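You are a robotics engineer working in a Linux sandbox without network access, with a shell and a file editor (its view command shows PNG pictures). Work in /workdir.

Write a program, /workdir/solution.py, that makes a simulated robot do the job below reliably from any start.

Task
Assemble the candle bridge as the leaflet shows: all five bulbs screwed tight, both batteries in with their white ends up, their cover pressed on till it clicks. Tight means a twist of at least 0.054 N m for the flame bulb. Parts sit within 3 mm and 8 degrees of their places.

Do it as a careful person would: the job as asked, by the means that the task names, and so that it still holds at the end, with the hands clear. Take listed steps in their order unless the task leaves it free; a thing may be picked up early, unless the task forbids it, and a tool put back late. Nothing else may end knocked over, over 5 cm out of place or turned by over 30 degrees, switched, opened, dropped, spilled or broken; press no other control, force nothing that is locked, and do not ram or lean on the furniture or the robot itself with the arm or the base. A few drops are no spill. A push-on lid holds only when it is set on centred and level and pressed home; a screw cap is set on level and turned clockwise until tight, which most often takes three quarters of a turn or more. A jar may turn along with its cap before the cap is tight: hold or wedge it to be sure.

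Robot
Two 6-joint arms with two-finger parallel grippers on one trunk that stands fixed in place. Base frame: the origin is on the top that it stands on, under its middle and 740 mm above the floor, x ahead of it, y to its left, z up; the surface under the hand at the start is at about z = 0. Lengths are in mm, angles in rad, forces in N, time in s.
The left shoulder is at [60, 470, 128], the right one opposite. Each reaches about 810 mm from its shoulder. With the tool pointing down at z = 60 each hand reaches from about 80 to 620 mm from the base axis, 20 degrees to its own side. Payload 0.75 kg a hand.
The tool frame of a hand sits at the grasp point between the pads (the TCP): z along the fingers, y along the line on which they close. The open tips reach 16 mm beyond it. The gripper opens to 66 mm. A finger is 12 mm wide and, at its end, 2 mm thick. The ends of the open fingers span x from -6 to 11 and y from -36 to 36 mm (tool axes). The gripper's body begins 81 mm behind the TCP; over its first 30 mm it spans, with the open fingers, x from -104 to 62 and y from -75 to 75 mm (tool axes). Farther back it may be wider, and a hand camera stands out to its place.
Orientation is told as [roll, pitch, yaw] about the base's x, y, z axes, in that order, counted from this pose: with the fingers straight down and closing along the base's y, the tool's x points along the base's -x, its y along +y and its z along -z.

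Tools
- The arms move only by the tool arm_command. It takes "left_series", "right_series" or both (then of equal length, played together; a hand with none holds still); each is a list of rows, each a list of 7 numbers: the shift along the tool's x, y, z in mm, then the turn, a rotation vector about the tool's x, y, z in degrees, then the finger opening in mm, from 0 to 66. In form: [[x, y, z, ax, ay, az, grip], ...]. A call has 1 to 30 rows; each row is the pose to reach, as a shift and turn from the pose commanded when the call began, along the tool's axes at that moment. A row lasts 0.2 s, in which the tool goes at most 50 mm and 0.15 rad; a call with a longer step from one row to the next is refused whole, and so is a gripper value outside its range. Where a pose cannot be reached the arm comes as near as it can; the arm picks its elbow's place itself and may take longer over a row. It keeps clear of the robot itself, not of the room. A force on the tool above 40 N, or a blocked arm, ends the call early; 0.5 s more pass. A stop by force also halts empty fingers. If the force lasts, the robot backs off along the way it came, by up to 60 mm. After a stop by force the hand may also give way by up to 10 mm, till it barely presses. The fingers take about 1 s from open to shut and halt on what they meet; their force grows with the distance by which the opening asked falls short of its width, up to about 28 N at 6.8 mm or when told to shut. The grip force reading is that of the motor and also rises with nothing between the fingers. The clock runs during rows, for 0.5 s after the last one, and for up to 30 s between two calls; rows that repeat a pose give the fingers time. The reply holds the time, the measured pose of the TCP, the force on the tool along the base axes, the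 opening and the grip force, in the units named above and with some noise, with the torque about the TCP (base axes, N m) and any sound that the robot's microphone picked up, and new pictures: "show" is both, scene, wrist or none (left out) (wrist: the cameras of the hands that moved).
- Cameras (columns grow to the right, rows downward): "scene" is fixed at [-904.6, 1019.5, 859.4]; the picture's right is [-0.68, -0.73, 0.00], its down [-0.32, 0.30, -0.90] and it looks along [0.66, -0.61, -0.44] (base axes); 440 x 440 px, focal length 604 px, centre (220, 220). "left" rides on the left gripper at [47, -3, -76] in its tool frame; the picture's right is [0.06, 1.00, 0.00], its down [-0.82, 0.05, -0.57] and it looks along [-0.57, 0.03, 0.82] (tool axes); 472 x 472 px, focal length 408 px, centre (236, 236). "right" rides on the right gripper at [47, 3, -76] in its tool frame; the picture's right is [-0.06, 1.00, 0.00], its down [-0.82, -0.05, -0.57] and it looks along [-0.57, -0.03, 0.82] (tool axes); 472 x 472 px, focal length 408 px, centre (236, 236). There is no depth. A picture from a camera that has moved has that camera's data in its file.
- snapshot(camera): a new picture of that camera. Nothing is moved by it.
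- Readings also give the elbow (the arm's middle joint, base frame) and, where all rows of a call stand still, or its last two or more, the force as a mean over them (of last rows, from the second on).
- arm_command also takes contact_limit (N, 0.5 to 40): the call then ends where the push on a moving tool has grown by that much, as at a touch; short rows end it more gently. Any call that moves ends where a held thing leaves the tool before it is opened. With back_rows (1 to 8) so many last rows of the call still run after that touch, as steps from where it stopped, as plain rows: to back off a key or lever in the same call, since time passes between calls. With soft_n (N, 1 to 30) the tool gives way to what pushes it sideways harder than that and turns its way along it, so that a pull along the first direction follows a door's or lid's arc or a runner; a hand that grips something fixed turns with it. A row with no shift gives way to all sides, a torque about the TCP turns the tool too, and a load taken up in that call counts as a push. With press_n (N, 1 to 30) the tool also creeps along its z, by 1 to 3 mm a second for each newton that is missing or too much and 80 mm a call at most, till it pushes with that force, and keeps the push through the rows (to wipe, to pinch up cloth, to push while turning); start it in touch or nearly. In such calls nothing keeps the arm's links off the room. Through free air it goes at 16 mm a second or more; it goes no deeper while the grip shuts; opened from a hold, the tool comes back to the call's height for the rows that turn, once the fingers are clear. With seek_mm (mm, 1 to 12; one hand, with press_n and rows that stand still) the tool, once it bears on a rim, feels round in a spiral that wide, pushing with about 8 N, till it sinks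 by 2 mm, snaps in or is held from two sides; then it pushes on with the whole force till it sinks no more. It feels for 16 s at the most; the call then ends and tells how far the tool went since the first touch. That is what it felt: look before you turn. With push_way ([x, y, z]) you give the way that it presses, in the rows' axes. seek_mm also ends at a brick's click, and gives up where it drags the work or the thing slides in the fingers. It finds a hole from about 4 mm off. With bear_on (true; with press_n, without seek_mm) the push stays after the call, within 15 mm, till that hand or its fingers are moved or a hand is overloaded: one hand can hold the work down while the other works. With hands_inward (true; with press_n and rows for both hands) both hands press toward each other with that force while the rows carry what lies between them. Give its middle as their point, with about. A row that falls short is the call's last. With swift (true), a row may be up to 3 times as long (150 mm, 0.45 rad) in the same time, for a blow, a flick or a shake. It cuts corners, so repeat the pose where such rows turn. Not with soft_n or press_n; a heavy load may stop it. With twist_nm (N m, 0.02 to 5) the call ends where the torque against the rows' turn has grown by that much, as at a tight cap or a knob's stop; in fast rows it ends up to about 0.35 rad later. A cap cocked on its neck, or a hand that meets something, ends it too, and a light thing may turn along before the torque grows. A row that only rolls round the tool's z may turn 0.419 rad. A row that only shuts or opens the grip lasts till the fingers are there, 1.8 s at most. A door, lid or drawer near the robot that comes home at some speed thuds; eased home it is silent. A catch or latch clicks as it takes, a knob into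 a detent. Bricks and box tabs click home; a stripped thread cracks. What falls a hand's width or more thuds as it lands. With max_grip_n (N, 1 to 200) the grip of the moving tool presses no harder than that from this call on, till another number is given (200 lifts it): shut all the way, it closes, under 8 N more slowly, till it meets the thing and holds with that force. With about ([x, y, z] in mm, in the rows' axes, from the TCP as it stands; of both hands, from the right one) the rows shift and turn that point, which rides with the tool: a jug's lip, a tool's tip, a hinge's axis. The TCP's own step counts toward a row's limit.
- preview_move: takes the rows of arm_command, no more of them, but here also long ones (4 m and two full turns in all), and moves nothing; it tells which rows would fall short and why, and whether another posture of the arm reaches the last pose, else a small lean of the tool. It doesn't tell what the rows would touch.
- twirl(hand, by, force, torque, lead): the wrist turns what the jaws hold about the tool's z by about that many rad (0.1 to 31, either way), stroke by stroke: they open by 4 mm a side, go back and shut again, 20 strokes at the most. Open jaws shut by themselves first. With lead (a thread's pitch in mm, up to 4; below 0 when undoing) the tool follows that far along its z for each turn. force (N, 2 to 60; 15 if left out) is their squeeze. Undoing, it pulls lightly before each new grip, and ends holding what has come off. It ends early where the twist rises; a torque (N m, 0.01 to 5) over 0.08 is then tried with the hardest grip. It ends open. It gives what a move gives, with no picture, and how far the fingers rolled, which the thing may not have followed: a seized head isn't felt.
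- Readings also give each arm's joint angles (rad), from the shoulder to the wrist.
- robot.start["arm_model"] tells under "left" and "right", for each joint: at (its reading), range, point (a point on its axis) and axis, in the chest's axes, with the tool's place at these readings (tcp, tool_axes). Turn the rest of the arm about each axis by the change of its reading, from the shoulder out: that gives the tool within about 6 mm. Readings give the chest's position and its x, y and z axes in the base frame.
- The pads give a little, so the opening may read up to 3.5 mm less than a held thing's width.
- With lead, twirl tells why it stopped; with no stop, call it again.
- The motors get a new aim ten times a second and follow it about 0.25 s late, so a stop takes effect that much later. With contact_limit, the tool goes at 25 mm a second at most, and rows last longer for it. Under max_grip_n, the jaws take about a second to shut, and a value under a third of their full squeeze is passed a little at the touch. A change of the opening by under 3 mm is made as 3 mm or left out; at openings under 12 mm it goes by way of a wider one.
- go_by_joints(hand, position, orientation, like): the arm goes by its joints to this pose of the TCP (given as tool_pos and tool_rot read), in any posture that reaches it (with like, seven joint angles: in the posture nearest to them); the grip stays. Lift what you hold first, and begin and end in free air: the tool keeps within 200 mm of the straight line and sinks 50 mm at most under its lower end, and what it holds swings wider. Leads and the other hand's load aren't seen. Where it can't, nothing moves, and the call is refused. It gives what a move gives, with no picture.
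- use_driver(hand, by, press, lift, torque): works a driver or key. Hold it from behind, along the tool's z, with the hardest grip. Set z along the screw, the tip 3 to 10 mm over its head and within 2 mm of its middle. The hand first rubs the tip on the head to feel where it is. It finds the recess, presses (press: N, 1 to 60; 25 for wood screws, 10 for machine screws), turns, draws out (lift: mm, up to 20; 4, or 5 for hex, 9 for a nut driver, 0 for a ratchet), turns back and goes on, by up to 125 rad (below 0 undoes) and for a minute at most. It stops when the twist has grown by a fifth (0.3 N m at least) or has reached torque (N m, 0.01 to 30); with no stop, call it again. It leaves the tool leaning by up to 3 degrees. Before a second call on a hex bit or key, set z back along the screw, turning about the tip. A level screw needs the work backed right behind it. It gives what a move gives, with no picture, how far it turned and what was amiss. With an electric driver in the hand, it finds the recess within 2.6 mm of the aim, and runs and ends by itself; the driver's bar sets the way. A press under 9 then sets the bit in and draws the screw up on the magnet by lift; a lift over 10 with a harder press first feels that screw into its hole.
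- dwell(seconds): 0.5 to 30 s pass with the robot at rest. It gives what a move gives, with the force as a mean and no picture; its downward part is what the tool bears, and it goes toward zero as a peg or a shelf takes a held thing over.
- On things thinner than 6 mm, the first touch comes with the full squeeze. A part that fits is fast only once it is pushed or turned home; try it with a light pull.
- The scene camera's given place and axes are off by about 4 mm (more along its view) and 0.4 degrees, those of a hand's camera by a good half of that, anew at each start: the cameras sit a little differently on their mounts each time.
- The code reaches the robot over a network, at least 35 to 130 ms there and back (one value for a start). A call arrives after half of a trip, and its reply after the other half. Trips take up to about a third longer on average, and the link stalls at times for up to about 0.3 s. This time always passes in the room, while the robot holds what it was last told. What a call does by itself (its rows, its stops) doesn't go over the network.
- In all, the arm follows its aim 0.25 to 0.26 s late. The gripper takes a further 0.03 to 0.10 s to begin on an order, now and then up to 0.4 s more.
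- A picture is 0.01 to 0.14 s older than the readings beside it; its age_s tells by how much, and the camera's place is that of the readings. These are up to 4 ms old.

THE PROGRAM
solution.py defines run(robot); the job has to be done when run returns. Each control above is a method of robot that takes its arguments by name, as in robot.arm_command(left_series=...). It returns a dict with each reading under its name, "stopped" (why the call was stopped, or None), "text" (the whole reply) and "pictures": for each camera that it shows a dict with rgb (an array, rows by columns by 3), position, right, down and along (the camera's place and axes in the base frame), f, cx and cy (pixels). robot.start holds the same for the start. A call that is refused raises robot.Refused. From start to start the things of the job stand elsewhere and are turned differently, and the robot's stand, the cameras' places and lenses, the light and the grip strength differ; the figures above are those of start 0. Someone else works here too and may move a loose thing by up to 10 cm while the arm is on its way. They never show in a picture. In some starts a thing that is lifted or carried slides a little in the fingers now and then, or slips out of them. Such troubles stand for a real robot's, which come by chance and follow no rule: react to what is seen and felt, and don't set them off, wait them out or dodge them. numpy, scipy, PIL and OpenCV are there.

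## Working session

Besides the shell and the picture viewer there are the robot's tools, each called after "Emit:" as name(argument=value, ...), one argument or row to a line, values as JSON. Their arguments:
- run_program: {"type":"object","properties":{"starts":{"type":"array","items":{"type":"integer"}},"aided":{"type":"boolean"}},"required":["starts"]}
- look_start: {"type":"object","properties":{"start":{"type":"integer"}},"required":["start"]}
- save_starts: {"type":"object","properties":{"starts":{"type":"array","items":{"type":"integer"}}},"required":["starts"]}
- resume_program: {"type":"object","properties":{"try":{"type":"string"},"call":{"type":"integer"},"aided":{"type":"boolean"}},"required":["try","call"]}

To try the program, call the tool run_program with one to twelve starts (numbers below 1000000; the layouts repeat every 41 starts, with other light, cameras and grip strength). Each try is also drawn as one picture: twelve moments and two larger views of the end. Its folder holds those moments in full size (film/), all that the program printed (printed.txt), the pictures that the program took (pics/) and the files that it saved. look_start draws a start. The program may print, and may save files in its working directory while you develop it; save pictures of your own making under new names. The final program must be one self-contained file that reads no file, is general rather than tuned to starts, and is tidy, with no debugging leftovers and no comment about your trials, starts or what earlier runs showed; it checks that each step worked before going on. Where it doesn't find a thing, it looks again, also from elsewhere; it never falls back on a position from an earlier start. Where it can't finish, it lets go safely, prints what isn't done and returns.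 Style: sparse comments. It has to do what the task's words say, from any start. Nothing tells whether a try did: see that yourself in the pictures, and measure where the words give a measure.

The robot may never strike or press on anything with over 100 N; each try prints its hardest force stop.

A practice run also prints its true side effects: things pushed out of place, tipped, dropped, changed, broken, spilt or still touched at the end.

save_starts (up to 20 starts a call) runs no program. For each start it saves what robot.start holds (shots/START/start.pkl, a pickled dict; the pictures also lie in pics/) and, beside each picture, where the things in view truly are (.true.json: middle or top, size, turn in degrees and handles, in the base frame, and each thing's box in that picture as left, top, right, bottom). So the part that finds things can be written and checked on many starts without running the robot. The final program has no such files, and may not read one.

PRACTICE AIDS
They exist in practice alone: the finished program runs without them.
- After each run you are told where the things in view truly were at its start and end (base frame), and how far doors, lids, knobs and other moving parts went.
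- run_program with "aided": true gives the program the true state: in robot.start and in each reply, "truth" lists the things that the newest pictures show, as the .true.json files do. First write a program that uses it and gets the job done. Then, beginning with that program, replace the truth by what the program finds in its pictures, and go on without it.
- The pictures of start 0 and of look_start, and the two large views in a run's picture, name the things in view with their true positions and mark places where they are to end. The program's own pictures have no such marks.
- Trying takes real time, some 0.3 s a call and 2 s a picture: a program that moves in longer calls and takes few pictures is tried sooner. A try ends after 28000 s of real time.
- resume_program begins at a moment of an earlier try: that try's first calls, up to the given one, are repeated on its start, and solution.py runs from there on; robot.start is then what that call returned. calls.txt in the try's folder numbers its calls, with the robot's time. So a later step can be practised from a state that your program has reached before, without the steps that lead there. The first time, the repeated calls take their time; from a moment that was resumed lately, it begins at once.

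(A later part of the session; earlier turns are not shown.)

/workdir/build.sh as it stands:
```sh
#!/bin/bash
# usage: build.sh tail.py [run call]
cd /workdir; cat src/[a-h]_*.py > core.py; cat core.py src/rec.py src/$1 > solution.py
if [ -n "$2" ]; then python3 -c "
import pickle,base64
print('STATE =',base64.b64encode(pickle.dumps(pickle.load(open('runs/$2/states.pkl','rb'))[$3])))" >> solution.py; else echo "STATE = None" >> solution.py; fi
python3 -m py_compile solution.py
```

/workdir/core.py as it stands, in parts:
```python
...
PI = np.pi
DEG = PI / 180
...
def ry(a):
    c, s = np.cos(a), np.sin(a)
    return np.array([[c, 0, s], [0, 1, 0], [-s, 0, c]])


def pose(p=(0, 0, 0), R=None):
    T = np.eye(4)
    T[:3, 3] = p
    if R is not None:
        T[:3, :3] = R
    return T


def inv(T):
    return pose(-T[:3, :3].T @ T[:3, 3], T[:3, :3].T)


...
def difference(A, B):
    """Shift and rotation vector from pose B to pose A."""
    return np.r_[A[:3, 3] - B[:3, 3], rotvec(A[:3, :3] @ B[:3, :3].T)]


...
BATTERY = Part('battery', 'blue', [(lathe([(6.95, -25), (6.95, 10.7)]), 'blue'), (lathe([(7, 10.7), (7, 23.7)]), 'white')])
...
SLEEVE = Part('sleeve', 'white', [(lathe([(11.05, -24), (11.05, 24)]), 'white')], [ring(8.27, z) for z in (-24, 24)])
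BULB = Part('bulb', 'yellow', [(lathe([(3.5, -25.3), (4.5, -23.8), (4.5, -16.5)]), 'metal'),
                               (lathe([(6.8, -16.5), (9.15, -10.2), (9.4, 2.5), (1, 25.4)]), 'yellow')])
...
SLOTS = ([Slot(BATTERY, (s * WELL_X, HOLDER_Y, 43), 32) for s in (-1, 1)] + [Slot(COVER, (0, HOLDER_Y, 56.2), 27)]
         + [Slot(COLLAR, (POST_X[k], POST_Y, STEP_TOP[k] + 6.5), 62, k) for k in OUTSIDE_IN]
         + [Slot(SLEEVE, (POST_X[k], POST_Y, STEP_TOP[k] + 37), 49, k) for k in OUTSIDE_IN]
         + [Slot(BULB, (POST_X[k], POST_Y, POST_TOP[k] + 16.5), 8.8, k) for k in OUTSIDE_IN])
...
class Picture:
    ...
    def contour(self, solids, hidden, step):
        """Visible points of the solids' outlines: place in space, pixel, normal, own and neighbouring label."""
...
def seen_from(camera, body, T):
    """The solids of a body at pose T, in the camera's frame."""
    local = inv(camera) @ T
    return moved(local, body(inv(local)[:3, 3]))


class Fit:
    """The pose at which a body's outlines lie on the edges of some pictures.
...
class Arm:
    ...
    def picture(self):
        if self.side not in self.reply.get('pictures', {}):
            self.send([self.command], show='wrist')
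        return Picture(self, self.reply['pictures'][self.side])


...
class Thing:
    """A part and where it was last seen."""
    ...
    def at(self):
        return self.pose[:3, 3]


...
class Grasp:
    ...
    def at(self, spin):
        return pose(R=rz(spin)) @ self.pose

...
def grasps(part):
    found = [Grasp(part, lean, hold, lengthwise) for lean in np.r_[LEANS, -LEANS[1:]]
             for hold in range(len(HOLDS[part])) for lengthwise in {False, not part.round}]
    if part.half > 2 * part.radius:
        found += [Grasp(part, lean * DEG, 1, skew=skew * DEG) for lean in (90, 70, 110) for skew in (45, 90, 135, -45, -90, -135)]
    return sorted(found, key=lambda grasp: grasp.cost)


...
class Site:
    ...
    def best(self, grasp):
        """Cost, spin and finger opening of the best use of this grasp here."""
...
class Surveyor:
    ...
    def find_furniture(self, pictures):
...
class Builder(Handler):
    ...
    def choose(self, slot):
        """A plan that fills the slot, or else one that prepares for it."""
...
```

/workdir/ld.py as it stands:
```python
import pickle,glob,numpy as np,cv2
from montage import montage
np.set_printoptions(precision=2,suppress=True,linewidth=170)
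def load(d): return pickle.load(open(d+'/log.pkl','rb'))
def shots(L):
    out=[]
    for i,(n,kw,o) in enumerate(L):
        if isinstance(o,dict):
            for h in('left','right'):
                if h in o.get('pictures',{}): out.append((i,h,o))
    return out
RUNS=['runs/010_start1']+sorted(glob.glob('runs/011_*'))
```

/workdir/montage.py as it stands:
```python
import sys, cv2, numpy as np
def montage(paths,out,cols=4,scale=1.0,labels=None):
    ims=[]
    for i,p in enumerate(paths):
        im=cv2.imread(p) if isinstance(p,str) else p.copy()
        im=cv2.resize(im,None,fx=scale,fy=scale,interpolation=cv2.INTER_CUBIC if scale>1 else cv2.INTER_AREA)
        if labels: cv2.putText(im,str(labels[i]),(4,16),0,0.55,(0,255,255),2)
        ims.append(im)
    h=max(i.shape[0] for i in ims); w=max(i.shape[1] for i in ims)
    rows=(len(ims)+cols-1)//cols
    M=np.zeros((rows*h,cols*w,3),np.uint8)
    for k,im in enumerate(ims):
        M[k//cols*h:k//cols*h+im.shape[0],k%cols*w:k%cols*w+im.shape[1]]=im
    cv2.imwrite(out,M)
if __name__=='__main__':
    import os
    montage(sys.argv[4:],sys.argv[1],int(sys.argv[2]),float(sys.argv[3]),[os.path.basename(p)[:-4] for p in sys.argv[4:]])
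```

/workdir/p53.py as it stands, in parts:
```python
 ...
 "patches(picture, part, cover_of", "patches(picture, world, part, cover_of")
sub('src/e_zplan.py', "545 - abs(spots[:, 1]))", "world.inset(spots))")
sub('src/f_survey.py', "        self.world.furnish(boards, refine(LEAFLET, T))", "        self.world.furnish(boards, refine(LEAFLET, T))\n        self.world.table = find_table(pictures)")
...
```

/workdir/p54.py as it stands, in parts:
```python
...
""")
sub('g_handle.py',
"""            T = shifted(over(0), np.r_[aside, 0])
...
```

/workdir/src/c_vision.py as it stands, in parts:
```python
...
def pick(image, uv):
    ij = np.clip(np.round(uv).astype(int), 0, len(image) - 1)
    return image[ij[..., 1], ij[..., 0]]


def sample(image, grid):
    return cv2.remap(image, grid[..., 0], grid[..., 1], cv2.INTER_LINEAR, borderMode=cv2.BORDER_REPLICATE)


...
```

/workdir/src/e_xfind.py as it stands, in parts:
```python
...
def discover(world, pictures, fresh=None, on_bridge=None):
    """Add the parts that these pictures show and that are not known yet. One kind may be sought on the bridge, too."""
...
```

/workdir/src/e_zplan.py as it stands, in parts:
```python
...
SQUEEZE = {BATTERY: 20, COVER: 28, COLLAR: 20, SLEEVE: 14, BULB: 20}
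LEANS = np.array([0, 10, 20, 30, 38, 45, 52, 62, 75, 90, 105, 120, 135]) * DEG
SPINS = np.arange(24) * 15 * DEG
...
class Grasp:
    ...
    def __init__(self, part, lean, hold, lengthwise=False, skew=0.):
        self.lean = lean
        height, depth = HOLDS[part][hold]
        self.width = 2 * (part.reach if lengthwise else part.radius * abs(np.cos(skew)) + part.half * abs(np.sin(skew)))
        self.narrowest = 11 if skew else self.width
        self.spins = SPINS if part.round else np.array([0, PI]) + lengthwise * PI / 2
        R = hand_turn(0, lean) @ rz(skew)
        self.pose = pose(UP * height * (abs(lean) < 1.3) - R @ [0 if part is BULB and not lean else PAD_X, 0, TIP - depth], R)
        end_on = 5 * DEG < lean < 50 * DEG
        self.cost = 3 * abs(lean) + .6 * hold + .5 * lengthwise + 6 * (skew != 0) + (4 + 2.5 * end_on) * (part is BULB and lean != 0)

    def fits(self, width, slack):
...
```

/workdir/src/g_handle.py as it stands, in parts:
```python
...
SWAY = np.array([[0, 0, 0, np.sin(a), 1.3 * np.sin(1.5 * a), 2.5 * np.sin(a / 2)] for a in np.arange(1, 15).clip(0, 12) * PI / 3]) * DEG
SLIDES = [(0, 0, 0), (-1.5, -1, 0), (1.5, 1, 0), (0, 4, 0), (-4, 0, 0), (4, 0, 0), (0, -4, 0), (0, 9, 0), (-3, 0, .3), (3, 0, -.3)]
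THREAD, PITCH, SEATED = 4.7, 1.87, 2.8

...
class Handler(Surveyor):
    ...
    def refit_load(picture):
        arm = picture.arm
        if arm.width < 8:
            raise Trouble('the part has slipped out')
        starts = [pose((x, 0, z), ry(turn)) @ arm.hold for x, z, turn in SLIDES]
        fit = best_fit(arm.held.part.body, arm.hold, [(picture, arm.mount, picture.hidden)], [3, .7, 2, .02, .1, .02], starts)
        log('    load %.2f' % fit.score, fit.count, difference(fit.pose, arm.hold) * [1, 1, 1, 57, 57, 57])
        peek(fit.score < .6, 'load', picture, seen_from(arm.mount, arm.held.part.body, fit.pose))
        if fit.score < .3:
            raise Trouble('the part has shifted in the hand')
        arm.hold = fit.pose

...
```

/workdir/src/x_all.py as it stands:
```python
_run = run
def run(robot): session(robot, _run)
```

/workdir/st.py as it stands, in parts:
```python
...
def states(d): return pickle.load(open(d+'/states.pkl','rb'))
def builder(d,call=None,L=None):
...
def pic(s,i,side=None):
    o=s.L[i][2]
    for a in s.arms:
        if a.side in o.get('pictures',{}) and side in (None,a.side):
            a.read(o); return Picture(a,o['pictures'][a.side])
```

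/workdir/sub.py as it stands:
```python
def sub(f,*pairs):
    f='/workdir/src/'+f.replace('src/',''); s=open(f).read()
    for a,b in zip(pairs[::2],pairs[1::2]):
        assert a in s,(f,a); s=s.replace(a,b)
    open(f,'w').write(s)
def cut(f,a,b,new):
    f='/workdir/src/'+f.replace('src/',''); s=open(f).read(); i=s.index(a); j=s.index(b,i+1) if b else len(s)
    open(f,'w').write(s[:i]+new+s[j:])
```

```bash
cd /workdir && cat > t67.py <<'E'
from st import *
from montage import montage
d='runs/048_start456'; L=load(d); S=states(d); ks=sorted(S); n=ks[12]; s=builder(d,n,L); arm=s.arms[0]
np.set_printoptions(precision=2,suppress=True,linewidth=170)
ids=[i for i in range(n+1,ks[13]) if 'left' in L[i][2].get('pictures',{})]; print(ids)
g=[g for g in grasps(SLEEVE) if abs(g.lean-38*DEG)<.01][0]
ims=[]
for i in [ids[2],ids[3],ids[4],ids[8],ids[-3]]:
    p=pic(s,i,'left'); best=[]
    for spin in (0,PI):
      H=inv(g.at(spin))
      for x,z,t in itertools.product((-3,0,3),(-4,0,4),(-.25,-.12,0,.12,.25)):
        T0=pose((x,0,z),ry(t))@H
        f=Fit(SLEEVE.body,T0,[(p,arm.mount,p.hidden)],[3,.7,2,.02,.1,.02],(9,6,4,3,3),T0); best.append((f.score,f.count,f.pose,H))
      break
    best.sort(key=lambda b:-b[0]); seen=[]
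    for sc,c,T,H in best:
        dd=difference(T,H)*[1,1,1,57,57,57]
        if all(abs(dd-e).max()>2 for e in seen) and len(seen)<4: seen.append(dd); print(i,round(sc,2),c,dd)
    im=p.rgb[:,:,::-1].astype(np.uint8).copy(); X,u,nn,own,other=p.contour(seen_from(arm.mount,SLEEVE.body,best[0][2]),p.hidden,3)
    for a in u: cv2.circle(im,tuple(np.int32(a*16)),10,(0,255,0),-1,16,4)
    ims.append(im[40:340,90:390])
montage(ims,'v.png',5,1.)
E
python3 t67.py
```

```text
[313, 321, 322, 328, 334, 340, 346, 352, 358, 364, 370, 376, 381]
322 0.95 128 [ 2.97 -0.    3.45 -0.06  6.86  0.09]
322 0.94 128 [ 3.77 -0.01  3.99 -0.06  9.27  0.12]
322 0.94 126 [ 1.44 -0.1   1.83  0.22  1.52  0.08]
322 0.72 131 [ 0.26 -0.44 -0.61  0.49 -4.12  0.92]
328 0.94 140 [ 1.69  0.02  2.06 -0.41 -3.63 -0.25]
328 0.91 133 [ 3.24  0.03  4.82 -0.32  3.13 -0.3 ]
328 0.83 140 [ 1.27 -0.64  0.45  1.1  -6.49  0.56]
328 0.71 143 [ 1.03  0.24 -0.87 -0.78 -8.64 -0.77]
334 0.96 139 [ 1.76 -0.    1.98 -0.28 -3.57 -0.19]
334 0.91 135 [ 3.24  0.1   4.79 -0.45  3.08 -0.29]
334 0.75 142 [ 1.18  0.07 -0.28 -0.4  -7.56 -0.42]
334 0.66 144 [  0.95  -0.18  -2.34   0.12 -10.55  -0.1 ]
358 0.97 141 [ 1.61  0.05  1.58 -0.47 -5.38 -0.55]
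358 0.85 134 [ 3.5   0.    5.44 -0.36  3.45 -0.38]
358 0.79 136 [ 2.37 -0.12  3.7  -0.09 -1.15 -0.26]
358 0.72 147 [  1.06  -0.04  -1.54  -0.44 -10.33  -0.38]
370 0.97 144 [ 1.58  0.04  1.41 -0.41 -6.09 -0.53]
370 0.76 145 [ 1.15 -0.07 -0.8  -0.28 -9.69 -0.35]
370 0.75 136 [ 3.22 -0.05  5.42 -0.24  2.31 -0.23]
370 0.75 139 [ 2.29  0.05  3.8  -0.42 -1.68 -0.46]
```

View /workdir/v.png

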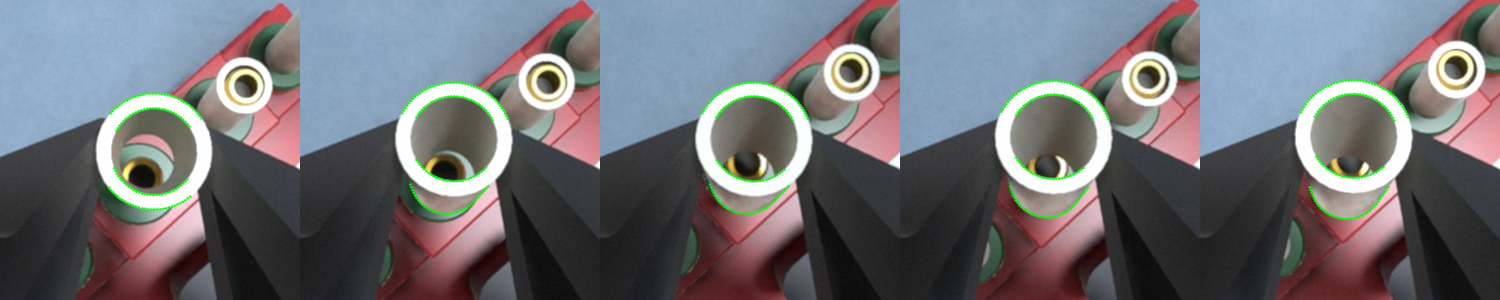

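```bash
cd /workdir && python3 - <<'E'
from sub import *
sub('g_handle.py',"(-3, 0, .3), (3, 0, -.3)]","\n          (0, 0, .12), (0, 0, -.12), (-3, 0, .3), (3, 0, -.3)]","(0, 9, 0), \n","(0, 9, 0),\n",
"[3, .7, 2, .02, .1, .02], starts)","[3, .7, 2, .02, .1, .02], starts, enough=.95)")
sub('e_zplan.py',"""        end_on = 5 * DEG < lean < 50 * DEG
        self.cost = 3 * abs(lean) + .6 * hold + .5 * lengthwise + 6 * (skew != 0) + (4 + 2.5 * end_on) * (part is BULB and lean != 0)
""","""        self.cost = 3 * abs(lean) + .6 * hold + .5 * lengthwise + 6 * (skew != 0) + 4 * (part is BULB and lean != 0)
        if part in END_ON and END_ON[part][0] < lean / DEG < END_ON[part][1]:
            self.cost += 2.5
""","LEANS = np.array(","""# At these leans the hand's camera looks along the part and cannot tell its tilt.
END_ON = {BATTERY: (25, 50), SLEEVE: (25, 50), BULB: (5, 50)}
LEANS = np.array(""")
E
./build.sh x_all.py; cat > t68.py <<'E'
from st import *
d='runs/048_start456'; L=load(d); S=states(d); ks=sorted(S); n=ks[12]; s=builder(d,n,L); arm=s.arms[0]
np.set_printoptions(precision=2,suppress=True,linewidth=170); core.log=print
g=[g for g in grasps(SLEEVE) if abs(g.lean-38*DEG)<.01][0]; H=inv(g.at(0))
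arm.held=Thing(SLEEVE,pose()); arm.hold=H
for i in (321,322,328,334,340):
    t=time.time(); s.refit_load(pic(s,i,'left')); print(i,difference(arm.hold,H)*[1,1,1,57,57,57],time.time()-t)
E
python3 t68.py; grep -h "pick sleeve\|pick battery" runs/04[2-8]_*/dbg.txt | sed -E 's/.*pick (\w+).*lean (\S+).*/\1 \2/' | sort | uniq -c | tr '\n' ';'
```

```text
    load 0.97 129 [ 1.8   0.06  2.37 -0.18  2.99 -0.05]
321 [ 1.8   0.06  2.37 -0.18  2.99 -0.05] 0.6811363697052002
    load 0.95 128 [ 0.58  0.02  0.56 -0.06  1.95  0.03]
322 [ 2.38  0.08  2.92 -0.24  4.94 -0.02] 0.509448766708374
    load 0.95 139 [-0.67 -0.06 -0.88 -0.18 -8.55 -0.19]
328 [ 1.71  0.02  2.05 -0.42 -3.61 -0.23] 0.5326228141784668
    load 0.96 139 [ 0.06 -0.03 -0.08  0.09  0.05  0.09]
334 [ 1.77 -0.    1.97 -0.33 -3.57 -0.15] 0.24142169952392578
    load 0.96 138 [-0.01  0.02 -0.08 -0.07 -0.23 -0.17]
340 [ 1.76  0.01  1.89 -0.4  -3.79 -0.32] 0.49127745628356934
      1 battery -10;      1 battery -62;      2 battery -90;     84 battery 0;      2 battery 10;      1 battery 20;      4 battery 45;      2 battery 52;      2 battery 75;      1 battery 90;     28 sleeve -10;    132 sleeve -20;      2 sleeve -52;      1 sleeve 0;      1 sleeve 10;     22 sleeve 20;      5 sleeve 30;     20 sleeve 38;      4 sleeve 45;     17 sleeve 52;      1 sleeve 62;
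```

Emit:
run_program(
  starts=[461,462,463,464,465,466,467,468,469,470,471,472],
)

```text
start 461: the simulator could not run this start; take another

start 462: the program ran to its end; ended at 1524 s after 650 calls; force stops 0; side effects: none; picture: runs/049_start462/film.png
truly, at the start (base frame, mm): candle bridge middle [324.0, -63.0, 64.0], turned -95.0 degrees; candle collar middle [182.0, 125.0, 13.0], turned -156.0 degrees; candle sleeve middle [503.0, 306.0, 11.0], turned 95.0 degrees; candle sleeve middle [427.0, 242.0, 32.0], turned 77.0 degrees; candle collar middle [152.0, 243.0, 7.0], turned -78.0 degrees; candle sleeve middle [340.0, 385.0, 32.0], turned -97.0 degrees; candle collar middle [286.0, 389.0, 13.0], turned -143.0 degrees; candle sleeve middle [353.0, 250.0, 32.0], turned -137.0 degrees; candle collar middle [438.0, 352.0, 15.0], turned 100.0 degrees; candle sleeve middle [287.0, 154.0, 32.0], turned 127.0 degrees; battery middle [289.0, -236.0, 33.0], turned 66.0 degrees; battery middle [355.0, -327.0, 33.0], turned -15.0 degrees; flame bulb middle [163.0, -239.0, 26.0], turned -180.0 degrees; flame bulb middle [226.0, -276.0, 34.0], turned 135.0 degrees; flame bulb middle [184.0, -343.0, 34.0], turned -146.0 degrees; flame bulb middle [308.0, -456.0, 34.0], turned 149.0 degrees
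truly, at the end (base frame, mm): candle bridge middle [235.0, -35.0, 64.0], turned -163.0 degrees; candle collar middle [138.0, -97.0, 37.0], turned 38.0 degrees; candle sleeve middle [244.0, -64.0, 103.0], turned 129.0 degrees; candle collar middle [244.0, -64.0, 73.0], turned 137.0 degrees; candle sleeve middle [138.0, -98.0, 67.0], turned 0.0 degrees; candle collar middle [191.0, -80.0, 55.0], turned 75.0 degrees; candle sleeve middle [191.0, -80.0, 85.0], turned 74.0 degrees; candle collar middle [297.0, -47.0, 55.0], turned -62.0 degrees; candle sleeve middle [298.0, -47.0, 85.0], turned -92.0 degrees; candle collar middle [351.0, -30.0, 37.0], turned 179.0 degrees; candle sleeve middle [351.0, -30.0, 67.0], turned 116.0 degrees; flame bulb middle [298.0, -47.0, 127.0], turned 119.0 degrees; flame bulb middle [191.0, -81.0, 127.0], turned -177.0 degrees; flame bulb middle [244.0, -64.0, 145.0], turned -145.0 degrees; flame bulb middle [137.0, -97.0, 109.0], turned 60.0 degrees; flame bulb middle [351.0, -30.0, 109.0], turned 10.0 degrees
The candle bridge is assembled.

start 463: the program ran to its end; ended at 1694 s after 700 calls; force stops 0; side effects: none; picture: runs/049_start463/film.png
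truly, at the start (base frame, mm): candle bridge middle [241.0, 32.0, 64.0], turned 126.0 degrees; candle collar middle [245.0, 265.0, 15.0], turned -90.0 degrees; candle sleeve middle [351.0, 183.0, 11.0], turned -180.0 degrees; candle collar middle [166.0, 362.0, 11.0], turned -32.0 degrees; candle sleeve middle [514.0, 280.0, 11.0], turned -91.0 degrees; candle collar middle [174.0, 245.0, 13.0], turned 57.0 degrees; candle sleeve middle [387.0, 396.0, 32.0], turned -136.0 degrees; candle collar middle [344.0, 479.0, 15.0], turned 23.0 degrees; candle sleeve middle [414.0, 295.0, 32.0], turned -76.0 degrees; candle collar middle [282.0, 380.0, 15.0], turned -100.0 degrees; candle sleeve middle [323.0, 256.0, 32.0], turned -74.0 degrees; battery middle [298.0, -397.0, 25.0], turned 90.0 degrees; battery middle [313.0, -267.0, 33.0], turned -110.0 degrees; flame bulb middle [190.0, -268.0, 34.0], turned 153.0 degrees; flame bulb middle [194.0, -158.0, 34.0], turned -149.0 degrees; flame bulb middle [219.0, -315.0, 34.0], turned 118.0 degrees
truly, at the end (base frame, mm): candle bridge middle [226.0, -50.0, 64.0], turned -166.0 degrees; candle collar middle [125.0, -107.0, 37.0], turned 135.0 degrees; candle sleeve middle [180.0, -94.0, 85.0], turned 109.0 degrees; candle collar middle [234.0, -80.0, 73.0], turned 134.0 degrees; candle sleeve middle [233.0, -80.0, 103.0], turned -123.0 degrees; candle collar middle [179.0, -94.0, 55.0], turned -94.0 degrees; candle sleeve middle [125.0, -108.0, 67.0], turned 13.0 degrees; candle collar middle [342.0, -52.0, 37.0], turned 69.0 degrees; candle sleeve middle [288.0, -66.0, 85.0], turned -77.0 degrees; candle collar middle [288.0, -66.0, 55.0], turned -12.0 degrees; candle sleeve middle [342.0, -52.0, 67.0], turned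 118.0 degrees; flame bulb middle [288.0, -65.0, 127.0], turned 96.0 degrees; flame bulb middle [342.0, -51.0, 109.0], turned 89.0 degrees; flame bulb middle [179.0, -93.0, 127.0], turned 120.0 degrees; flame bulb middle [125.0, -107.0, 109.0], turned 61.0 degrees; flame bulb middle [233.0, -79.0, 145.0], turned 50.0 degrees
The candle bridge is assembled.

start 464: the program ran to its end; ended at 1529 s after 650 calls; force stops 0; side effects: none; picture: runs/049_start464/film.png
truly, at the start (base frame, mm): candle bridge middle [369.0, -20.0, 64.0], turned -86.0 degrees; candle sleeve middle [317.0, 184.0, 32.0], turned 51.0 degrees; candle collar middle [282.0, 412.0, 15.0], turned 58.0 degrees; candle sleeve middle [323.0, 314.0, 32.0], turned 89.0 degrees; candle sleeve middle [432.0, 461.0, 11.0], turned 0.0 degrees; candle collar middle [538.0, 313.0, 12.0], turned 89.0 degrees; candle sleeve middle [503.0, 180.0, 32.0], turned -98.0 degrees; candle collar middle [398.0, 267.0, 15.0], turned 115.0 degrees; candle sleeve middle [409.0, 378.0, 32.0], turned -94.0 degrees; flame bulb middle [264.0, -379.0, 34.0], turned 8.0 degrees; flame bulb middle [214.0, -238.0, 26.0], turned 176.0 degrees; flame bulb middle [217.0, -358.0, 26.0], turned -21.0 degrees; flame bulb middle [404.0, -260.0, 34.0], turned -15.0 degrees; battery cover middle [358.0, -436.0, 22.0], turned 42.0 degrees; parts board middle [380.0, 300.0, 12.0], turned -90.0 degrees; parts board middle [380.0, -310.0, 12.0], turned -90.0 degrees
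truly, at the end (base frame, mm): candle bridge middle [239.0, -32.0, 64.0], turned -165.0 degrees; candle collar middle [355.0, -32.0, 37.0], turned 71.0 degrees; candle sleeve middle [138.0, -89.0, 67.0], turned 10.0 degrees; candle collar middle [193.0, -76.0, 55.0], turned -147.0 degrees; candle sleeve middle [301.0, -47.0, 85.0], turned -72.0 degrees; candle collar middle [301.0, -47.0, 55.0], turned -109.0 degrees; candle sleeve middle [247.0, -61.0, 103.0], turned -146.0 degrees; candle collar middle [247.0, -61.0, 73.0], turned 22.0 degrees; candle sleeve middle [355.0, -32.0, 67.0], turned -154.0 degrees; candle collar middle [139.0, -89.0, 37.0], turned 106.0 degrees; candle sleeve middle [192.0, -75.0, 85.0], turned -20.0 degrees; flame bulb middle [192.0, -75.0, 127.0], turned 36.0 degrees; flame bulb middle [301.0, -46.0, 127.0], turned 167.0 degrees; flame bulb middle [247.0, -61.0, 145.0], turned -21.0 degrees; flame bulb middle [355.0, -32.0, 109.0], turned 168.0 degrees; battery cover middle [229.0, 3.0, 56.0], turned 15.0 degrees
The candle bridge is assembled.

start 465: the program ran to its end; ended at 1613 s after 677 calls; force stops 0; side effects: none; picture: runs/049_start465/film.png
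truly, at the start (base frame, mm): candle bridge middle [302.0, 24.0, 64.0], turned -19.0 degrees; candle collar middle [228.0, 291.0, 15.0], turned 127.0 degrees; candle sleeve middle [304.0, 406.0, 32.0], turned 59.0 degrees; candle collar middle [103.0, 262.0, 7.0], turned -97.0 degrees; candle sleeve middle [300.0, 334.0, 32.0], turned -168.0 degrees; candle collar middle [188.0, 443.0, 15.0], turned -38.0 degrees; candle sleeve middle [441.0, 276.0, 32.0], turned 1.0 degrees; candle collar middle [320.0, 265.0, 15.0], turned -90.0 degrees; candle sleeve middle [513.0, 414.0, 11.0], turned -88.0 degrees; candle sleeve middle [349.0, 322.0, 32.0], turned 157.0 degrees; battery middle [323.0, -349.0, 33.0], turned -48.0 degrees; battery middle [434.0, -98.0, 7.0], turned -180.0 degrees; flame bulb middle [194.0, -157.0, 34.0], turned 23.0 degrees; flame bulb middle [241.0, -140.0, 34.0], turned 90.0 degrees; flame bulb middle [210.0, -228.0, 34.0], turned -129.0 degrees; flame bulb middle [450.0, -252.0, 34.0], turned 120.0 degrees
truly, at the end (base frame, mm): candle bridge middle [234.0, -28.0, 64.0], turned -164.0 degrees; candle collar middle [134.0, -88.0, 37.0], turned -78.0 degrees; candle sleeve middle [189.0, -72.0, 85.0], turned 179.0 degrees; candle collar middle [188.0, -73.0, 55.0], turned 133.0 degrees; candle sleeve middle [296.0, -42.0, 85.0], turned -57.0 degrees; candle collar middle [242.0, -58.0, 73.0], turned 107.0 degrees; candle sleeve middle [351.0, -27.0, 67.0], turned -52.0 degrees; candle collar middle [350.0, -27.0, 37.0], turned 54.0 degrees; candle sleeve middle [242.0, -57.0, 103.0], turned 172.0 degrees; candle collar middle [297.0, -42.0, 55.0], turned -80.0 degrees; candle sleeve middle [135.0, -88.0, 67.0], turned -122.0 degrees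; flame bulb middle [350.0, -27.0, 109.0], turned 55.0 degrees; flame bulb middle [135.0, -87.0, 109.0], turned 107.0 degrees; flame bulb middle [242.0, -57.0, 145.0], turned -85.0 degrees; flame bulb middle [296.0, -42.0, 127.0], turned 99.0 degrees; flame bulb middle [188.0, -72.0, 127.0], turned -66.0 degrees
The candle bridge is assembled.

start 466: the program ran to its end; ended at 1537 s after 646 calls; force stops 0; side effects: none; picture: runs/049_start466/film.png
truly, at the start (base frame, mm): candle bridge middle [321.0, 52.0, 64.0], turned -69.0 degrees; candle sleeve middle [369.0, 358.0, 32.0], turned 121.0 degrees; candle collar middle [204.0, 472.0, 15.0], turned -93.0 degrees; candle sleeve middle [450.0, 284.0, 32.0], turned -177.0 degrees; candle sleeve middle [469.0, 513.0, 11.0], turned 175.0 degrees; candle collar middle [308.0, 316.0, 15.0], turned -177.0 degrees; candle sleeve middle [476.0, 338.0, 32.0], turned -87.0 degrees; candle collar middle [362.0, 411.0, 15.0], turned -4.0 degrees; candle sleeve middle [417.0, 375.0, 32.0], turned -105.0 degrees; battery middle [392.0, -381.0, 33.0], turned -133.0 degrees; battery middle [396.0, -263.0, 33.0], turned -57.0 degrees; flame bulb middle [182.0, -182.0, 17.0], turned -92.0 degrees; flame bulb middle [220.0, -144.0, 34.0], turned -43.0 degrees; flame bulb middle [159.0, -239.0, 26.0], turned -144.0 degrees; flame bulb middle [466.0, -347.0, 34.0], turned 56.0 degrees; flame bulb middle [327.0, -126.0, 26.0], turned 172.0 degrees
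truly, at the end (base frame, mm): candle bridge middle [235.0, -29.0, 64.0], turned -162.0 degrees; candle collar middle [297.0, -39.0, 55.0], turned -141.0 degrees; candle sleeve middle [297.0, -39.0, 85.0], turned -153.0 degrees; candle collar middle [244.0, -58.0, 73.0], turned 0.0 degrees; candle collar middle [191.0, -75.0, 55.0], turned 81.0 degrees; candle sleeve middle [244.0, -57.0, 103.0], turned 13.0 degrees; candle collar middle [350.0, -22.0, 37.0], turned -34.0 degrees; candle sleeve middle [138.0, -93.0, 67.0], turned -156.0 degrees; candle collar middle [138.0, -93.0, 37.0], turned -1.0 degrees; candle sleeve middle [191.0, -75.0, 85.0], turned -36.0 degrees; flame bulb middle [297.0, -40.0, 127.0], turned -125.0 degrees; flame bulb middle [138.0, -93.0, 109.0], turned 81.0 degrees; flame bulb middle [244.0, -57.0, 145.0], turned -178.0 degrees; flame bulb middle [191.0, -75.0, 127.0], turned 85.0 degrees; battery cover middle [223.0, 5.0, 56.0], turned -162.0 degrees; parts board middle [330.0, 350.0, 12.0], turned -90.0 degrees
The candle bridge is assembled.

start 467: the simulator could not run this start; take another

start 468: the program ran to its end; ended at 1539 s after 642 calls; force stops 0; side effects: none; picture: runs/049_start468/film.png
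truly, at the start (base frame, mm): candle bridge middle [269.0, -12.0, 64.0], turned -86.0 degrees; candle collar middle [178.0, 191.0, 15.0], turned -39.0 degrees; candle sleeve middle [353.0, 144.0, 11.0], turned 1.0 degrees; candle collar middle [181.0, 261.0, 15.0], turned 29.0 degrees; candle sleeve middle [356.0, 268.0, 32.0], turned -119.0 degrees; candle collar middle [206.0, 398.0, 15.0], turned -142.0 degrees; candle sleeve middle [416.0, 204.0, 32.0], turned 129.0 degrees; candle collar middle [452.0, 314.0, 15.0], turned -108.0 degrees; candle sleeve middle [301.0, 334.0, 32.0], turned 112.0 degrees; candle collar middle [274.0, 198.0, 15.0], turned -50.0 degrees; candle sleeve middle [314.0, 459.0, 11.0], turned 0.0 degrees; battery middle [339.0, -450.0, 25.0], turned -125.0 degrees; battery middle [454.0, -379.0, 33.0], turned -102.0 degrees; flame bulb middle [249.0, -396.0, 34.0], turned 89.0 degrees; flame bulb middle [403.0, -337.0, 17.0], turned -1.0 degrees; flame bulb middle [430.0, -212.0, 34.0], turned 25.0 degrees
truly, at the end (base frame, mm): candle bridge middle [234.0, -35.0, 64.0], turned -166.0 degrees; candle collar middle [295.0, -50.0, 55.0], turned 99.0 degrees; candle sleeve middle [187.0, -77.0, 85.0], turned -154.0 degrees; candle collar middle [187.0, -77.0, 55.0], turned -110.0 degrees; candle sleeve middle [132.0, -90.0, 67.0], turned 143.0 degrees; candle collar middle [241.0, -63.0, 73.0], turned -21.0 degrees; candle collar middle [132.0, -91.0, 37.0], turned -45.0 degrees; candle sleeve middle [296.0, -50.0, 85.0], turned -110.0 degrees; candle collar middle [350.0, -37.0, 37.0], turned 100.0 degrees; candle sleeve middle [241.0, -63.0, 103.0], turned -150.0 degrees; flame bulb middle [295.0, -50.0, 127.0], turned -124.0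 degrees; flame bulb middle [132.0, -91.0, 109.0], turned 3.0 degrees; flame bulb middle [187.0, -77.0, 127.0], turned 70.0 degrees; flame bulb middle [350.0, -37.0, 109.0], turned 54.0 degrees; battery cover middle [225.0, 0.0, 56.0], turned -166.0 degrees; parts board middle [314.0, 302.0, 12.0], turned -89.0 degrees
The candle bridge is assembled.

start 469: the program did not end by itself; ended at 108 s after 31 calls; force stops 0; side effects: none; picture: runs/049_start469/film.png
truly, at the start (base frame, mm): candle bridge middle [283.0, -58.0, 64.0], turned -150.0 degrees; candle collar middle [156.0, 360.0, 11.0], turned -165.0 degrees; candle sleeve middle [461.0, 292.0, 32.0], turned -170.0 degrees; candle collar middle [239.0, 339.0, 15.0], turned -31.0 degrees; candle sleeve middle [291.0, 328.0, 32.0], turned 172.0 degrees; candle collar middle [172.0, 153.0, 15.0], turned 105.0 degrees; candle sleeve middle [420.0, 345.0, 32.0], turned 142.0 degrees; candle collar middle [304.0, 163.0, 15.0], turned -149.0 degrees; candle sleeve middle [448.0, 202.0, 32.0], turned -41.0 degrees; candle collar middle [367.0, 378.0, 15.0], turned -25.0 degrees; candle sleeve middle [284.0, 389.0, 32.0], turned -5.0 degrees; battery middle [354.0, -414.0, 33.0], turned -119.0 degrees; battery middle [290.0, -241.0, 33.0], turned -157.0 degrees; flame bulb middle [147.0, -307.0, 26.0], turned 49.0 degrees; flame bulb middle [195.0, -397.0, 34.0], turned 66.0 degrees; battery cover middle [405.0, -496.0, 21.0], turned 95.0 degrees
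truly, at the end (base frame, mm): candle bridge middle [283.0, -58.0, 64.0], turned -150.0 degrees; candle collar middle [156.0, 360.0, 11.0], turned -165.0 degrees; candle sleeve middle [461.0, 292.0, 32.0], turned -170.0 degrees; candle collar middle [239.0, 339.0, 15.0], turned -31.0 degrees; candle sleeve middle [291.0, 328.0, 32.0], turned 172.0 degrees; candle collar middle [172.0, 153.0, 15.0], turned 105.0 degrees; candle sleeve middle [420.0, 345.0, 32.0], turned 142.0 degrees; candle collar middle [304.0, 163.0, 15.0], turned -149.0 degrees; candle sleeve middle [448.0, 202.0, 32.0], turned -41.0 degrees; candle collar middle [367.0, 378.0, 15.0], turned -25.0 degrees; candle sleeve middle [284.0, 389.0, 32.0], turned -5.0 degrees; battery middle [354.0, -414.0, 33.0], turned -119.0 degrees; battery middle [290.0, -241.0, 33.0], turned -157.0 degrees; flame bulb middle [241.0, -244.0, 34.0], turned 9.0 degrees; flame bulb middle [147.0, -307.0, 26.0], turned 49.0 degrees; flame bulb middle [195.0, -397.0, 34.0], turned 66.0 degrees

start 470: the simulator could not run this start; take another

start 471: the simulator could not run this start; take another

start 472: the program ran to its end; ended at 1569 s after 667 calls; force stops 0; side effects: none; picture: runs/049_start472/film.png
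truly, at the start (base frame, mm): candle bridge middle [218.0, -10.0, 64.0], turned -165.0 degrees; candle collar middle [165.0, 196.0, 15.0], turned 158.0 degrees; candle sleeve middle [271.0, 317.0, 32.0], turned 75.0 degrees; candle sleeve middle [282.0, 464.0, 11.0], turned 179.0 degrees; candle collar middle [169.0, 340.0, 15.0], turned -134.0 degrees; candle sleeve middle [335.0, 174.0, 32.0], turned 179.0 degrees; candle collar middle [418.0, 295.0, 15.0], turned 138.0 degrees; candle sleeve middle [321.0, 345.0, 32.0], turned -135.0 degrees; candle collar middle [261.0, 242.0, 15.0], turned 180.0 degrees; candle sleeve middle [409.0, 418.0, 32.0], turned 138.0 degrees; battery middle [275.0, -321.0, 33.0], turned -117.0 degrees; battery middle [240.0, -407.0, 33.0], turned -72.0 degrees; flame bulb middle [160.0, -244.0, 34.0], turned -54.0 degrees; flame bulb middle [169.0, -130.0, 9.0], turned -2.0 degrees; flame bulb middle [327.0, -294.0, 34.0], turned -36.0 degrees; flame bulb middle [391.0, -423.0, 34.0], turned 8.0 degrees
truly, at the end (base frame, mm): candle bridge middle [265.0, -14.0, 64.0], turned 177.0 degrees; candle collar middle [320.0, -47.0, 55.0], turned -100.0 degrees; candle sleeve middle [209.0, -42.0, 85.0], turned -159.0 degrees; candle collar middle [208.0, -42.0, 55.0], turned -28.0 degrees; candle sleeve middle [264.0, -45.0, 103.0], turned 107.0 degrees; candle collar middle [264.0, -45.0, 73.0], turned -59.0 degrees; candle sleeve middle [376.0, -50.0, 67.0], turned 180.0 degrees; candle collar middle [152.0, -39.0, 37.0], turned 15.0 degrees; candle sleeve middle [320.0, -48.0, 85.0], turned -48.0 degrees; candle collar middle [375.0, -50.0, 37.0], turned -68.0 degrees; candle sleeve middle [152.0, -39.0, 67.0], turned 176.0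 degrees; flame bulb middle [376.0, -50.0, 109.0], turned 154.0 degrees; flame bulb middle [320.0, -47.0, 127.0], turned -65.0 degrees; flame bulb middle [152.0, -39.0, 109.0], turned -62.0 degrees; battery cover middle [267.0, 22.0, 56.0], turned 177.0 degrees; parts board middle [280.0, -310.0, 12.0], turned -90.0 degrees
The candle bridge is assembled.
```

```bash
cd /workdir; free -m; nproc; ls runs/049_start469 runs/049_start461 2>&1 | head -20; cat runs/049_start469/printed.txt; tail -n 3 runs/049_start469/dbg.txt; tail -n 3 runs/049_start469/calls.txt | cut -c1-200; df -h /workdir | tail -1; du -sh runs; cat /sys/fs/cgroup/memory.max /sys/fs/cgroup/memory.peak /sys/fs/cgroup/memory.events 2>/dev/null; dmesg 2>/dev/null | tail -5; for d in runs/049_*; do tail -n 1 $d/dbg.txt; done
```

```text
               total        used        free      shared  buff/cache   available
Mem:            3984         395        3004          13         841        3589
Swap:              0           0           0
2
runs/049_start461:
dbg.txt
pics
printed.txt
solution.py

runs/049_start469:
calls.txt
dbg.txt
film
film.png
pics
printed.txt
solution.py
calibration 14 2.46 [np.float64(0.9758950415683609), np.float64(0.9776914740495096)] [286.79 -59.05]
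29 103.0 s arm_command
30 105.1 s arm_command
31 107.6 s arm_command
/dev/vda        252G   20G   62G  25% /
19G	runs
calibration 14 2.71 [np.float64(0.7039346290068133), np.float64(0.9659371097735002)] [229.74  -7.3 ]
real 2199.19 cpu 226.84
real 2312.99 cpu 246.21
real 2178.64 cpu 213.66
real 2284.55 cpu 234.2
real 2185.59 cpu 211.97
calibration 14 2.4 [np.float64(0.9715409669365233), np.float64(0.9754421128139924)] [237.48 -44.01]
real 2166.07 cpu 219.46
calibration 14 2.46 [np.float64(0.9758950415683609), np.float64(0.9776914740495096)] [286.79 -59.05]
calibration 14 2.49 [np.float64(0.9726212902103594), np.float64(0.975895470432544)] [363.44 -41.63]
calibration 14 2.1 [np.float64(0.9736345920378396), np.float64(0.9811154629867688)] [360.02  -3.33]
real 2242.59 cpu 238.05
```

```bash
cd /workdir && python3 - <<'E'
from st import *
for d in ('runs/048_start452','runs/049_start462','runs/049_start468'):
    L=load(d); gaps=[]
    for i in range(1,len(L)):
        n,kw,o=L[i]
        if isinstance(o,dict) and isinstance(L[i-1][2],dict):
            rows=kw.get('left_series') or kw.get('right_series')
            gaps.append((o['clock']-L[i-1][2]['clock']-.2*len(rows)-.5, bool(L[i-1][2].get('pictures'))))
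    g=np.array(gaps); print(d,len(g),'after pic',g[g[:,1]==1,0].sum().round(),int(g[:,1].sum()),'other',g[g[:,1]==0,0].sum().round(),np.median(g[g[:,1]==0,0]).round(2),np.sort(g[:,0])[-6:].round())
E
grep -n "tone\|\.rgb" src/[a-h]*.py | cut -c1-150; head -20 src/a_base.py
```

```text
runs/048_start452 645 after pic 146.0 142 other 73.0 0.1 [ 4.  4.  5.  5.  9. 25.]
runs/049_start462 650 after pic 335.0 140 other 198.0 0.3 [12. 12. 13. 19. 30. 30.]
runs/049_start468 642 after pic 334.0 143 other 199.0 0.3 [ 7. 13. 14. 21. 30. 30.]
src/c_vision.py:40:        self.rgb = np.asarray(data['rgb'], np.float32)
src/c_vision.py:41:        self.size, self.f = len(self.rgb), float(data['f'])
src/c_vision.py:43:        logs = np.log(cv2.GaussianBlur(self.rgb, (0, 0), .9) + 6)
src/c_vision.py:44:        self.tone = np.dstack([logs[..., 0] - logs[..., 1], logs[..., 2] - logs[..., 1], logs.max(2)]) - arm.cast
src/c_vision.py:45:        tone = self.tone.reshape(-1, 3)
src/c_vision.py:49:            d = (tone - np.float32(mean)) @ np.linalg.inv(L).T.astype(np.float32)
src/c_vision.py:57:        table = self.tone[(self.odds['table'] == 255) & ~self.hidden]
src/c_vision.py:135:        line = sum(sample(self.rgb, grid + w * side) for w in (-1, 0, 1)) / 3
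src/e_xfind.py:86:        rim, inside = pick(picture.tone[..., 2], uv[:, (seen & ~pick(hidden, uv)).all(0)])
"""Assemble the candle bridge: batteries, cover, collars, sleeves, bulbs.

Lengths are in mm and angles in rad. A pose is a 4x4 matrix.
"""
import collections
import contextlib
import functools
import itertools

import cv2
import numpy as np
from scipy.optimize import least_squares, lsq_linear
from scipy.spatial import ConvexHull, cKDTree
from scipy.spatial.transform import Rotation

PI = np.pi
DEG = PI / 180
UP = np.array([0., 0., 1.])
EX = np.array([1., 0., 0.])
```

```bash
cd /workdir && python3 - <<'E'
from sub import *
sub('c_vision.py',"self.rgb = np.asarray(data['rgb'], np.float32)","self.rgb = np.ascontiguousarray(data['rgb'], np.uint8)",
"cv2.GaussianBlur(self.rgb, (0, 0), .9)","cv2.GaussianBlur(np.float32(self.rgb), (0, 0), .9)",
"""        self.tone = np.dstack([logs[..., 0] - logs[..., 1], logs[..., 2] - logs[..., 1], logs.max(2)]) - arm.cast
        tone = self.tone.reshape(-1, 3)
""","""        self.light = np.float16(logs.max(2))
        tone = np.dstack([logs[..., 0] - logs[..., 1], logs[..., 2] - logs[..., 1], logs.max(2)]).reshape(-1, 3) - arm.cast
""",
"table = self.tone[(self.odds['table'] == 255) & ~self.hidden]","table = tone[((self.odds['table'] == 255) & ~self.hidden).ravel()]",
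"line = sum(sample(self.rgb, grid + w * side) for w in (-1, 0, 1)) / 3","line = sum(np.float32(sample(self.rgb, grid + w * side)) for w in (-1, 0, 1)) / 3")
sub('e_xfind.py',"pick(picture.tone[..., 2], uv","pick(picture.light, uv")
E
./build.sh x_all.py; python3 t68.py; cat > t69.py <<'E'
import resource,sys
from st import *
m=lambda: resource.getrusage(0).ru_maxrss//1024
print('base',m())
d='runs/049_start462'; L=load(d); S=states(d); n=min(S); print(L[1][2]['pictures'] and 0 if 'pictures' in L[1][2] else '', 'log',m(), np.asarray(L[0][2]['pictures']['left']['rgb']).dtype)
s=builder(d,L=L); print('builder',m()); w=s.world; w.things=[]
P=[pic(s,i) for i in range(1,n+1) if L[i][2].get('pictures')]; print('pics',len(P),m())
s.find_furniture(P); print('furn',m()); discover(w,P); print('disc',m(),len(w.things),np.round([t.score for t in w.things],2))
for slot in SLOTS[::3]: s.choose(slot)
print('plan',m())
E
python3 t69.py
```

```text
    load 0.97 129 [ 1.81  0.06  2.38 -0.19  3.03 -0.05]
321 [ 1.81  0.06  2.38 -0.19  3.03 -0.05] 0.4350929260253906
    load 0.95 128 [ 0.58  0.02  0.55 -0.05  1.94  0.04]
322 [ 2.39  0.08  2.93 -0.25  4.97 -0.02] 0.3841691017150879
    load 0.94 140 [-0.69 -0.06 -0.88 -0.2  -8.59 -0.17]
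328 [ 1.7   0.02  2.06 -0.44 -3.62 -0.21] 0.3631155490875244
    load 0.96 139 [ 0.06 -0.02 -0.09  0.09  0.06  0.09]
334 [ 1.77 -0.    1.97 -0.34 -3.56 -0.13] 0.1957411766052246
    load 0.96 139 [-0.01  0.02 -0.09 -0.06 -0.24 -0.19]
340 [ 1.76  0.02  1.88 -0.41 -3.8  -0.32] 0.26969432830810547
base 92
{} log 189 uint8
builder 198
pics 28 339
furn 342
disc 343 18 [0.85 0.73 0.9  0.85 0.85 0.89 0.92 0.87 0.75 0.9  0.88 0.77 0.89 0.93 0.82 0.74 0.81 0.69]
plan 343
```

```bash
cd /workdir; ls; ls runs | tail -5; wc -l solution.py src/*.py; cat build.sh; cat final.py
```

```text
__pycache__
ba0.py
ba1.pkl
ba1.py
build.sh
c1.pkl
c2.pkl
cal0.pkl
cal0.py
cal1.py
cal1_base.pkl
cal1_both.pkl
cal1_flex.pkl
cal1_plain.pkl
cal2.py
cal2_base.pkl
cal2_both.pkl
cal2_flex.pkl
cal2_plain.pkl
cast.pkl
core.py
dev.py
ds.pkl
ds.py
e1.txt
e2.txt
err0.py
err1.py
final.py
fitself.py
fitself2.py
fitself3.py
fitself4.py
fitself5.py
fitself6.py
fitself7.py
fr.py
hull.py
kin.py
lag.pkl
lag.py
lag1.py
lag2.py
lag3.py
lag4.py
lag5.py
ld.py
lds.py
mc.py
mc_b.txt
mc_s.txt
modelfit.py
montage.py
o0.txt
o1.txt
p1.py
p2.py
p3.py
p40.py
p41.py
p42.py
p43.py
p44.py
p45.py
p46.py
p47.py
p48.py
p49.py
p50.py
p51.py
p52.py
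p53.py
p54.py
p55.py
pal.pkl
pal0.py
pal1.py
pics
pm.pkl
rep.py
replay.py
runs
self.pkl
self10.py
self11.py
self8.pkl
self8.py
self9.py
self9_1.pkl
self9_2.pkl
self9_3.pkl
shots
solution.py
solution_030.py
solution_040.py
src
src_bak_027
src_bak_030
src_bak_034
st.py
start0
stat1.py
stat2.py
stat3.py
stat4.py
stat5.py
stats.py
sub.py
t.py
t30.py
t31.py
t32.py
t33.py
t34.py
t35.py
t36.py
t37.py
t38.py
t39.py
t40.py
t41.py
t42.py
t43.py
t44.py
t45.py
t50.py
t51.py
t52.py
t53.py
t54.py
t55.py
t56.py
t57.py
t58.py
t59.py
t60.py
t61.py
t62.py
t63.py
t64.py
t65.py
t66.py
t67.py
t68.py
t69.py
tfind.py
tl.py
tplan.py
tr.py
tsurv.py
tw.py
unused.py
v
v.png
vis0.py
w0.txt
w1.txt
worst.py
worst2.py
049_start468
049_start469
049_start470
049_start471
049_start472
  2173 solution.py
   159 src/a_base.py
   148 src/b_shapes.py
   291 src/c_vision.py
   226 src/d_arm.py
   192 src/e_world.py
   136 src/e_xfind.py
   296 src/e_zplan.py
   101 src/f_survey.py
   373 src/g_handle.py
   201 src/h_build.py
    47 src/rec.py
     2 src/x_all.py
    18 src/x_close.py
    40 src/x_collect.py
     6 src/x_cover.py
    32 src/x_one.py
    29 src/x_probe.py
    23 src/x_screw.py
     5 src/x_skew.py
    10 src/x_step.py
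     8 src/x_three.py
  4516 total
#!/bin/bash
# usage: build.sh tail.py [run call]
cd /workdir; cat src/[a-h]_*.py > core.py; cat core.py src/rec.py src/$1 > solution.py
if [ -n "$2" ]; then python3 -c "
import pickle,base64
print('STATE =',base64.b64encode(pickle.dumps(pickle.load(open('runs/$2/states.pkl','rb'))[$3])))" >> solution.py; else echo "STATE = None" >> solution.py; fi
python3 -m py_compile solution.py
"""Build the tidy program: python3 final.py [out]"""
import glob,re,sys,ast
text=''.join(open(f).read().rstrip('\n')+'\n\n\n' if False else open(f).read() for f in sorted(glob.glob('/workdir/src/[a-h]_*.py')))
out=[]
for line in text.split('\n'):
    s=line.strip()
    if s.startswith(('log(','peek(','checkpoint(')) or s.endswith('#DEV') or s in('#PALETTE','#END'): continue
    if s.endswith('#DEDENT'): line=line[4:].replace('#DEDENT','').rstrip()
    out.append(line.rstrip())
text='\n'.join(out).strip('\n')+'\n'
text=re.sub(r'\n+(# -{5,})',r'\n\n\n\1',text)
text=re.sub(r'\n{4,}','\n\n\n',text)
ast.parse(text)
for bad in ('log(','peek','checkpoint','_tb','STATE','truth','open('):
    assert not re.search(r'(?<![\w.])'+re.escape(bad),text),bad
open(sys.argv[1] if len(sys.argv)>1 else '/workdir/solution.py','w').write(text)
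print(len(text.split('\n')),'lines; longest',max(map(len,text.split('\n'))))
```

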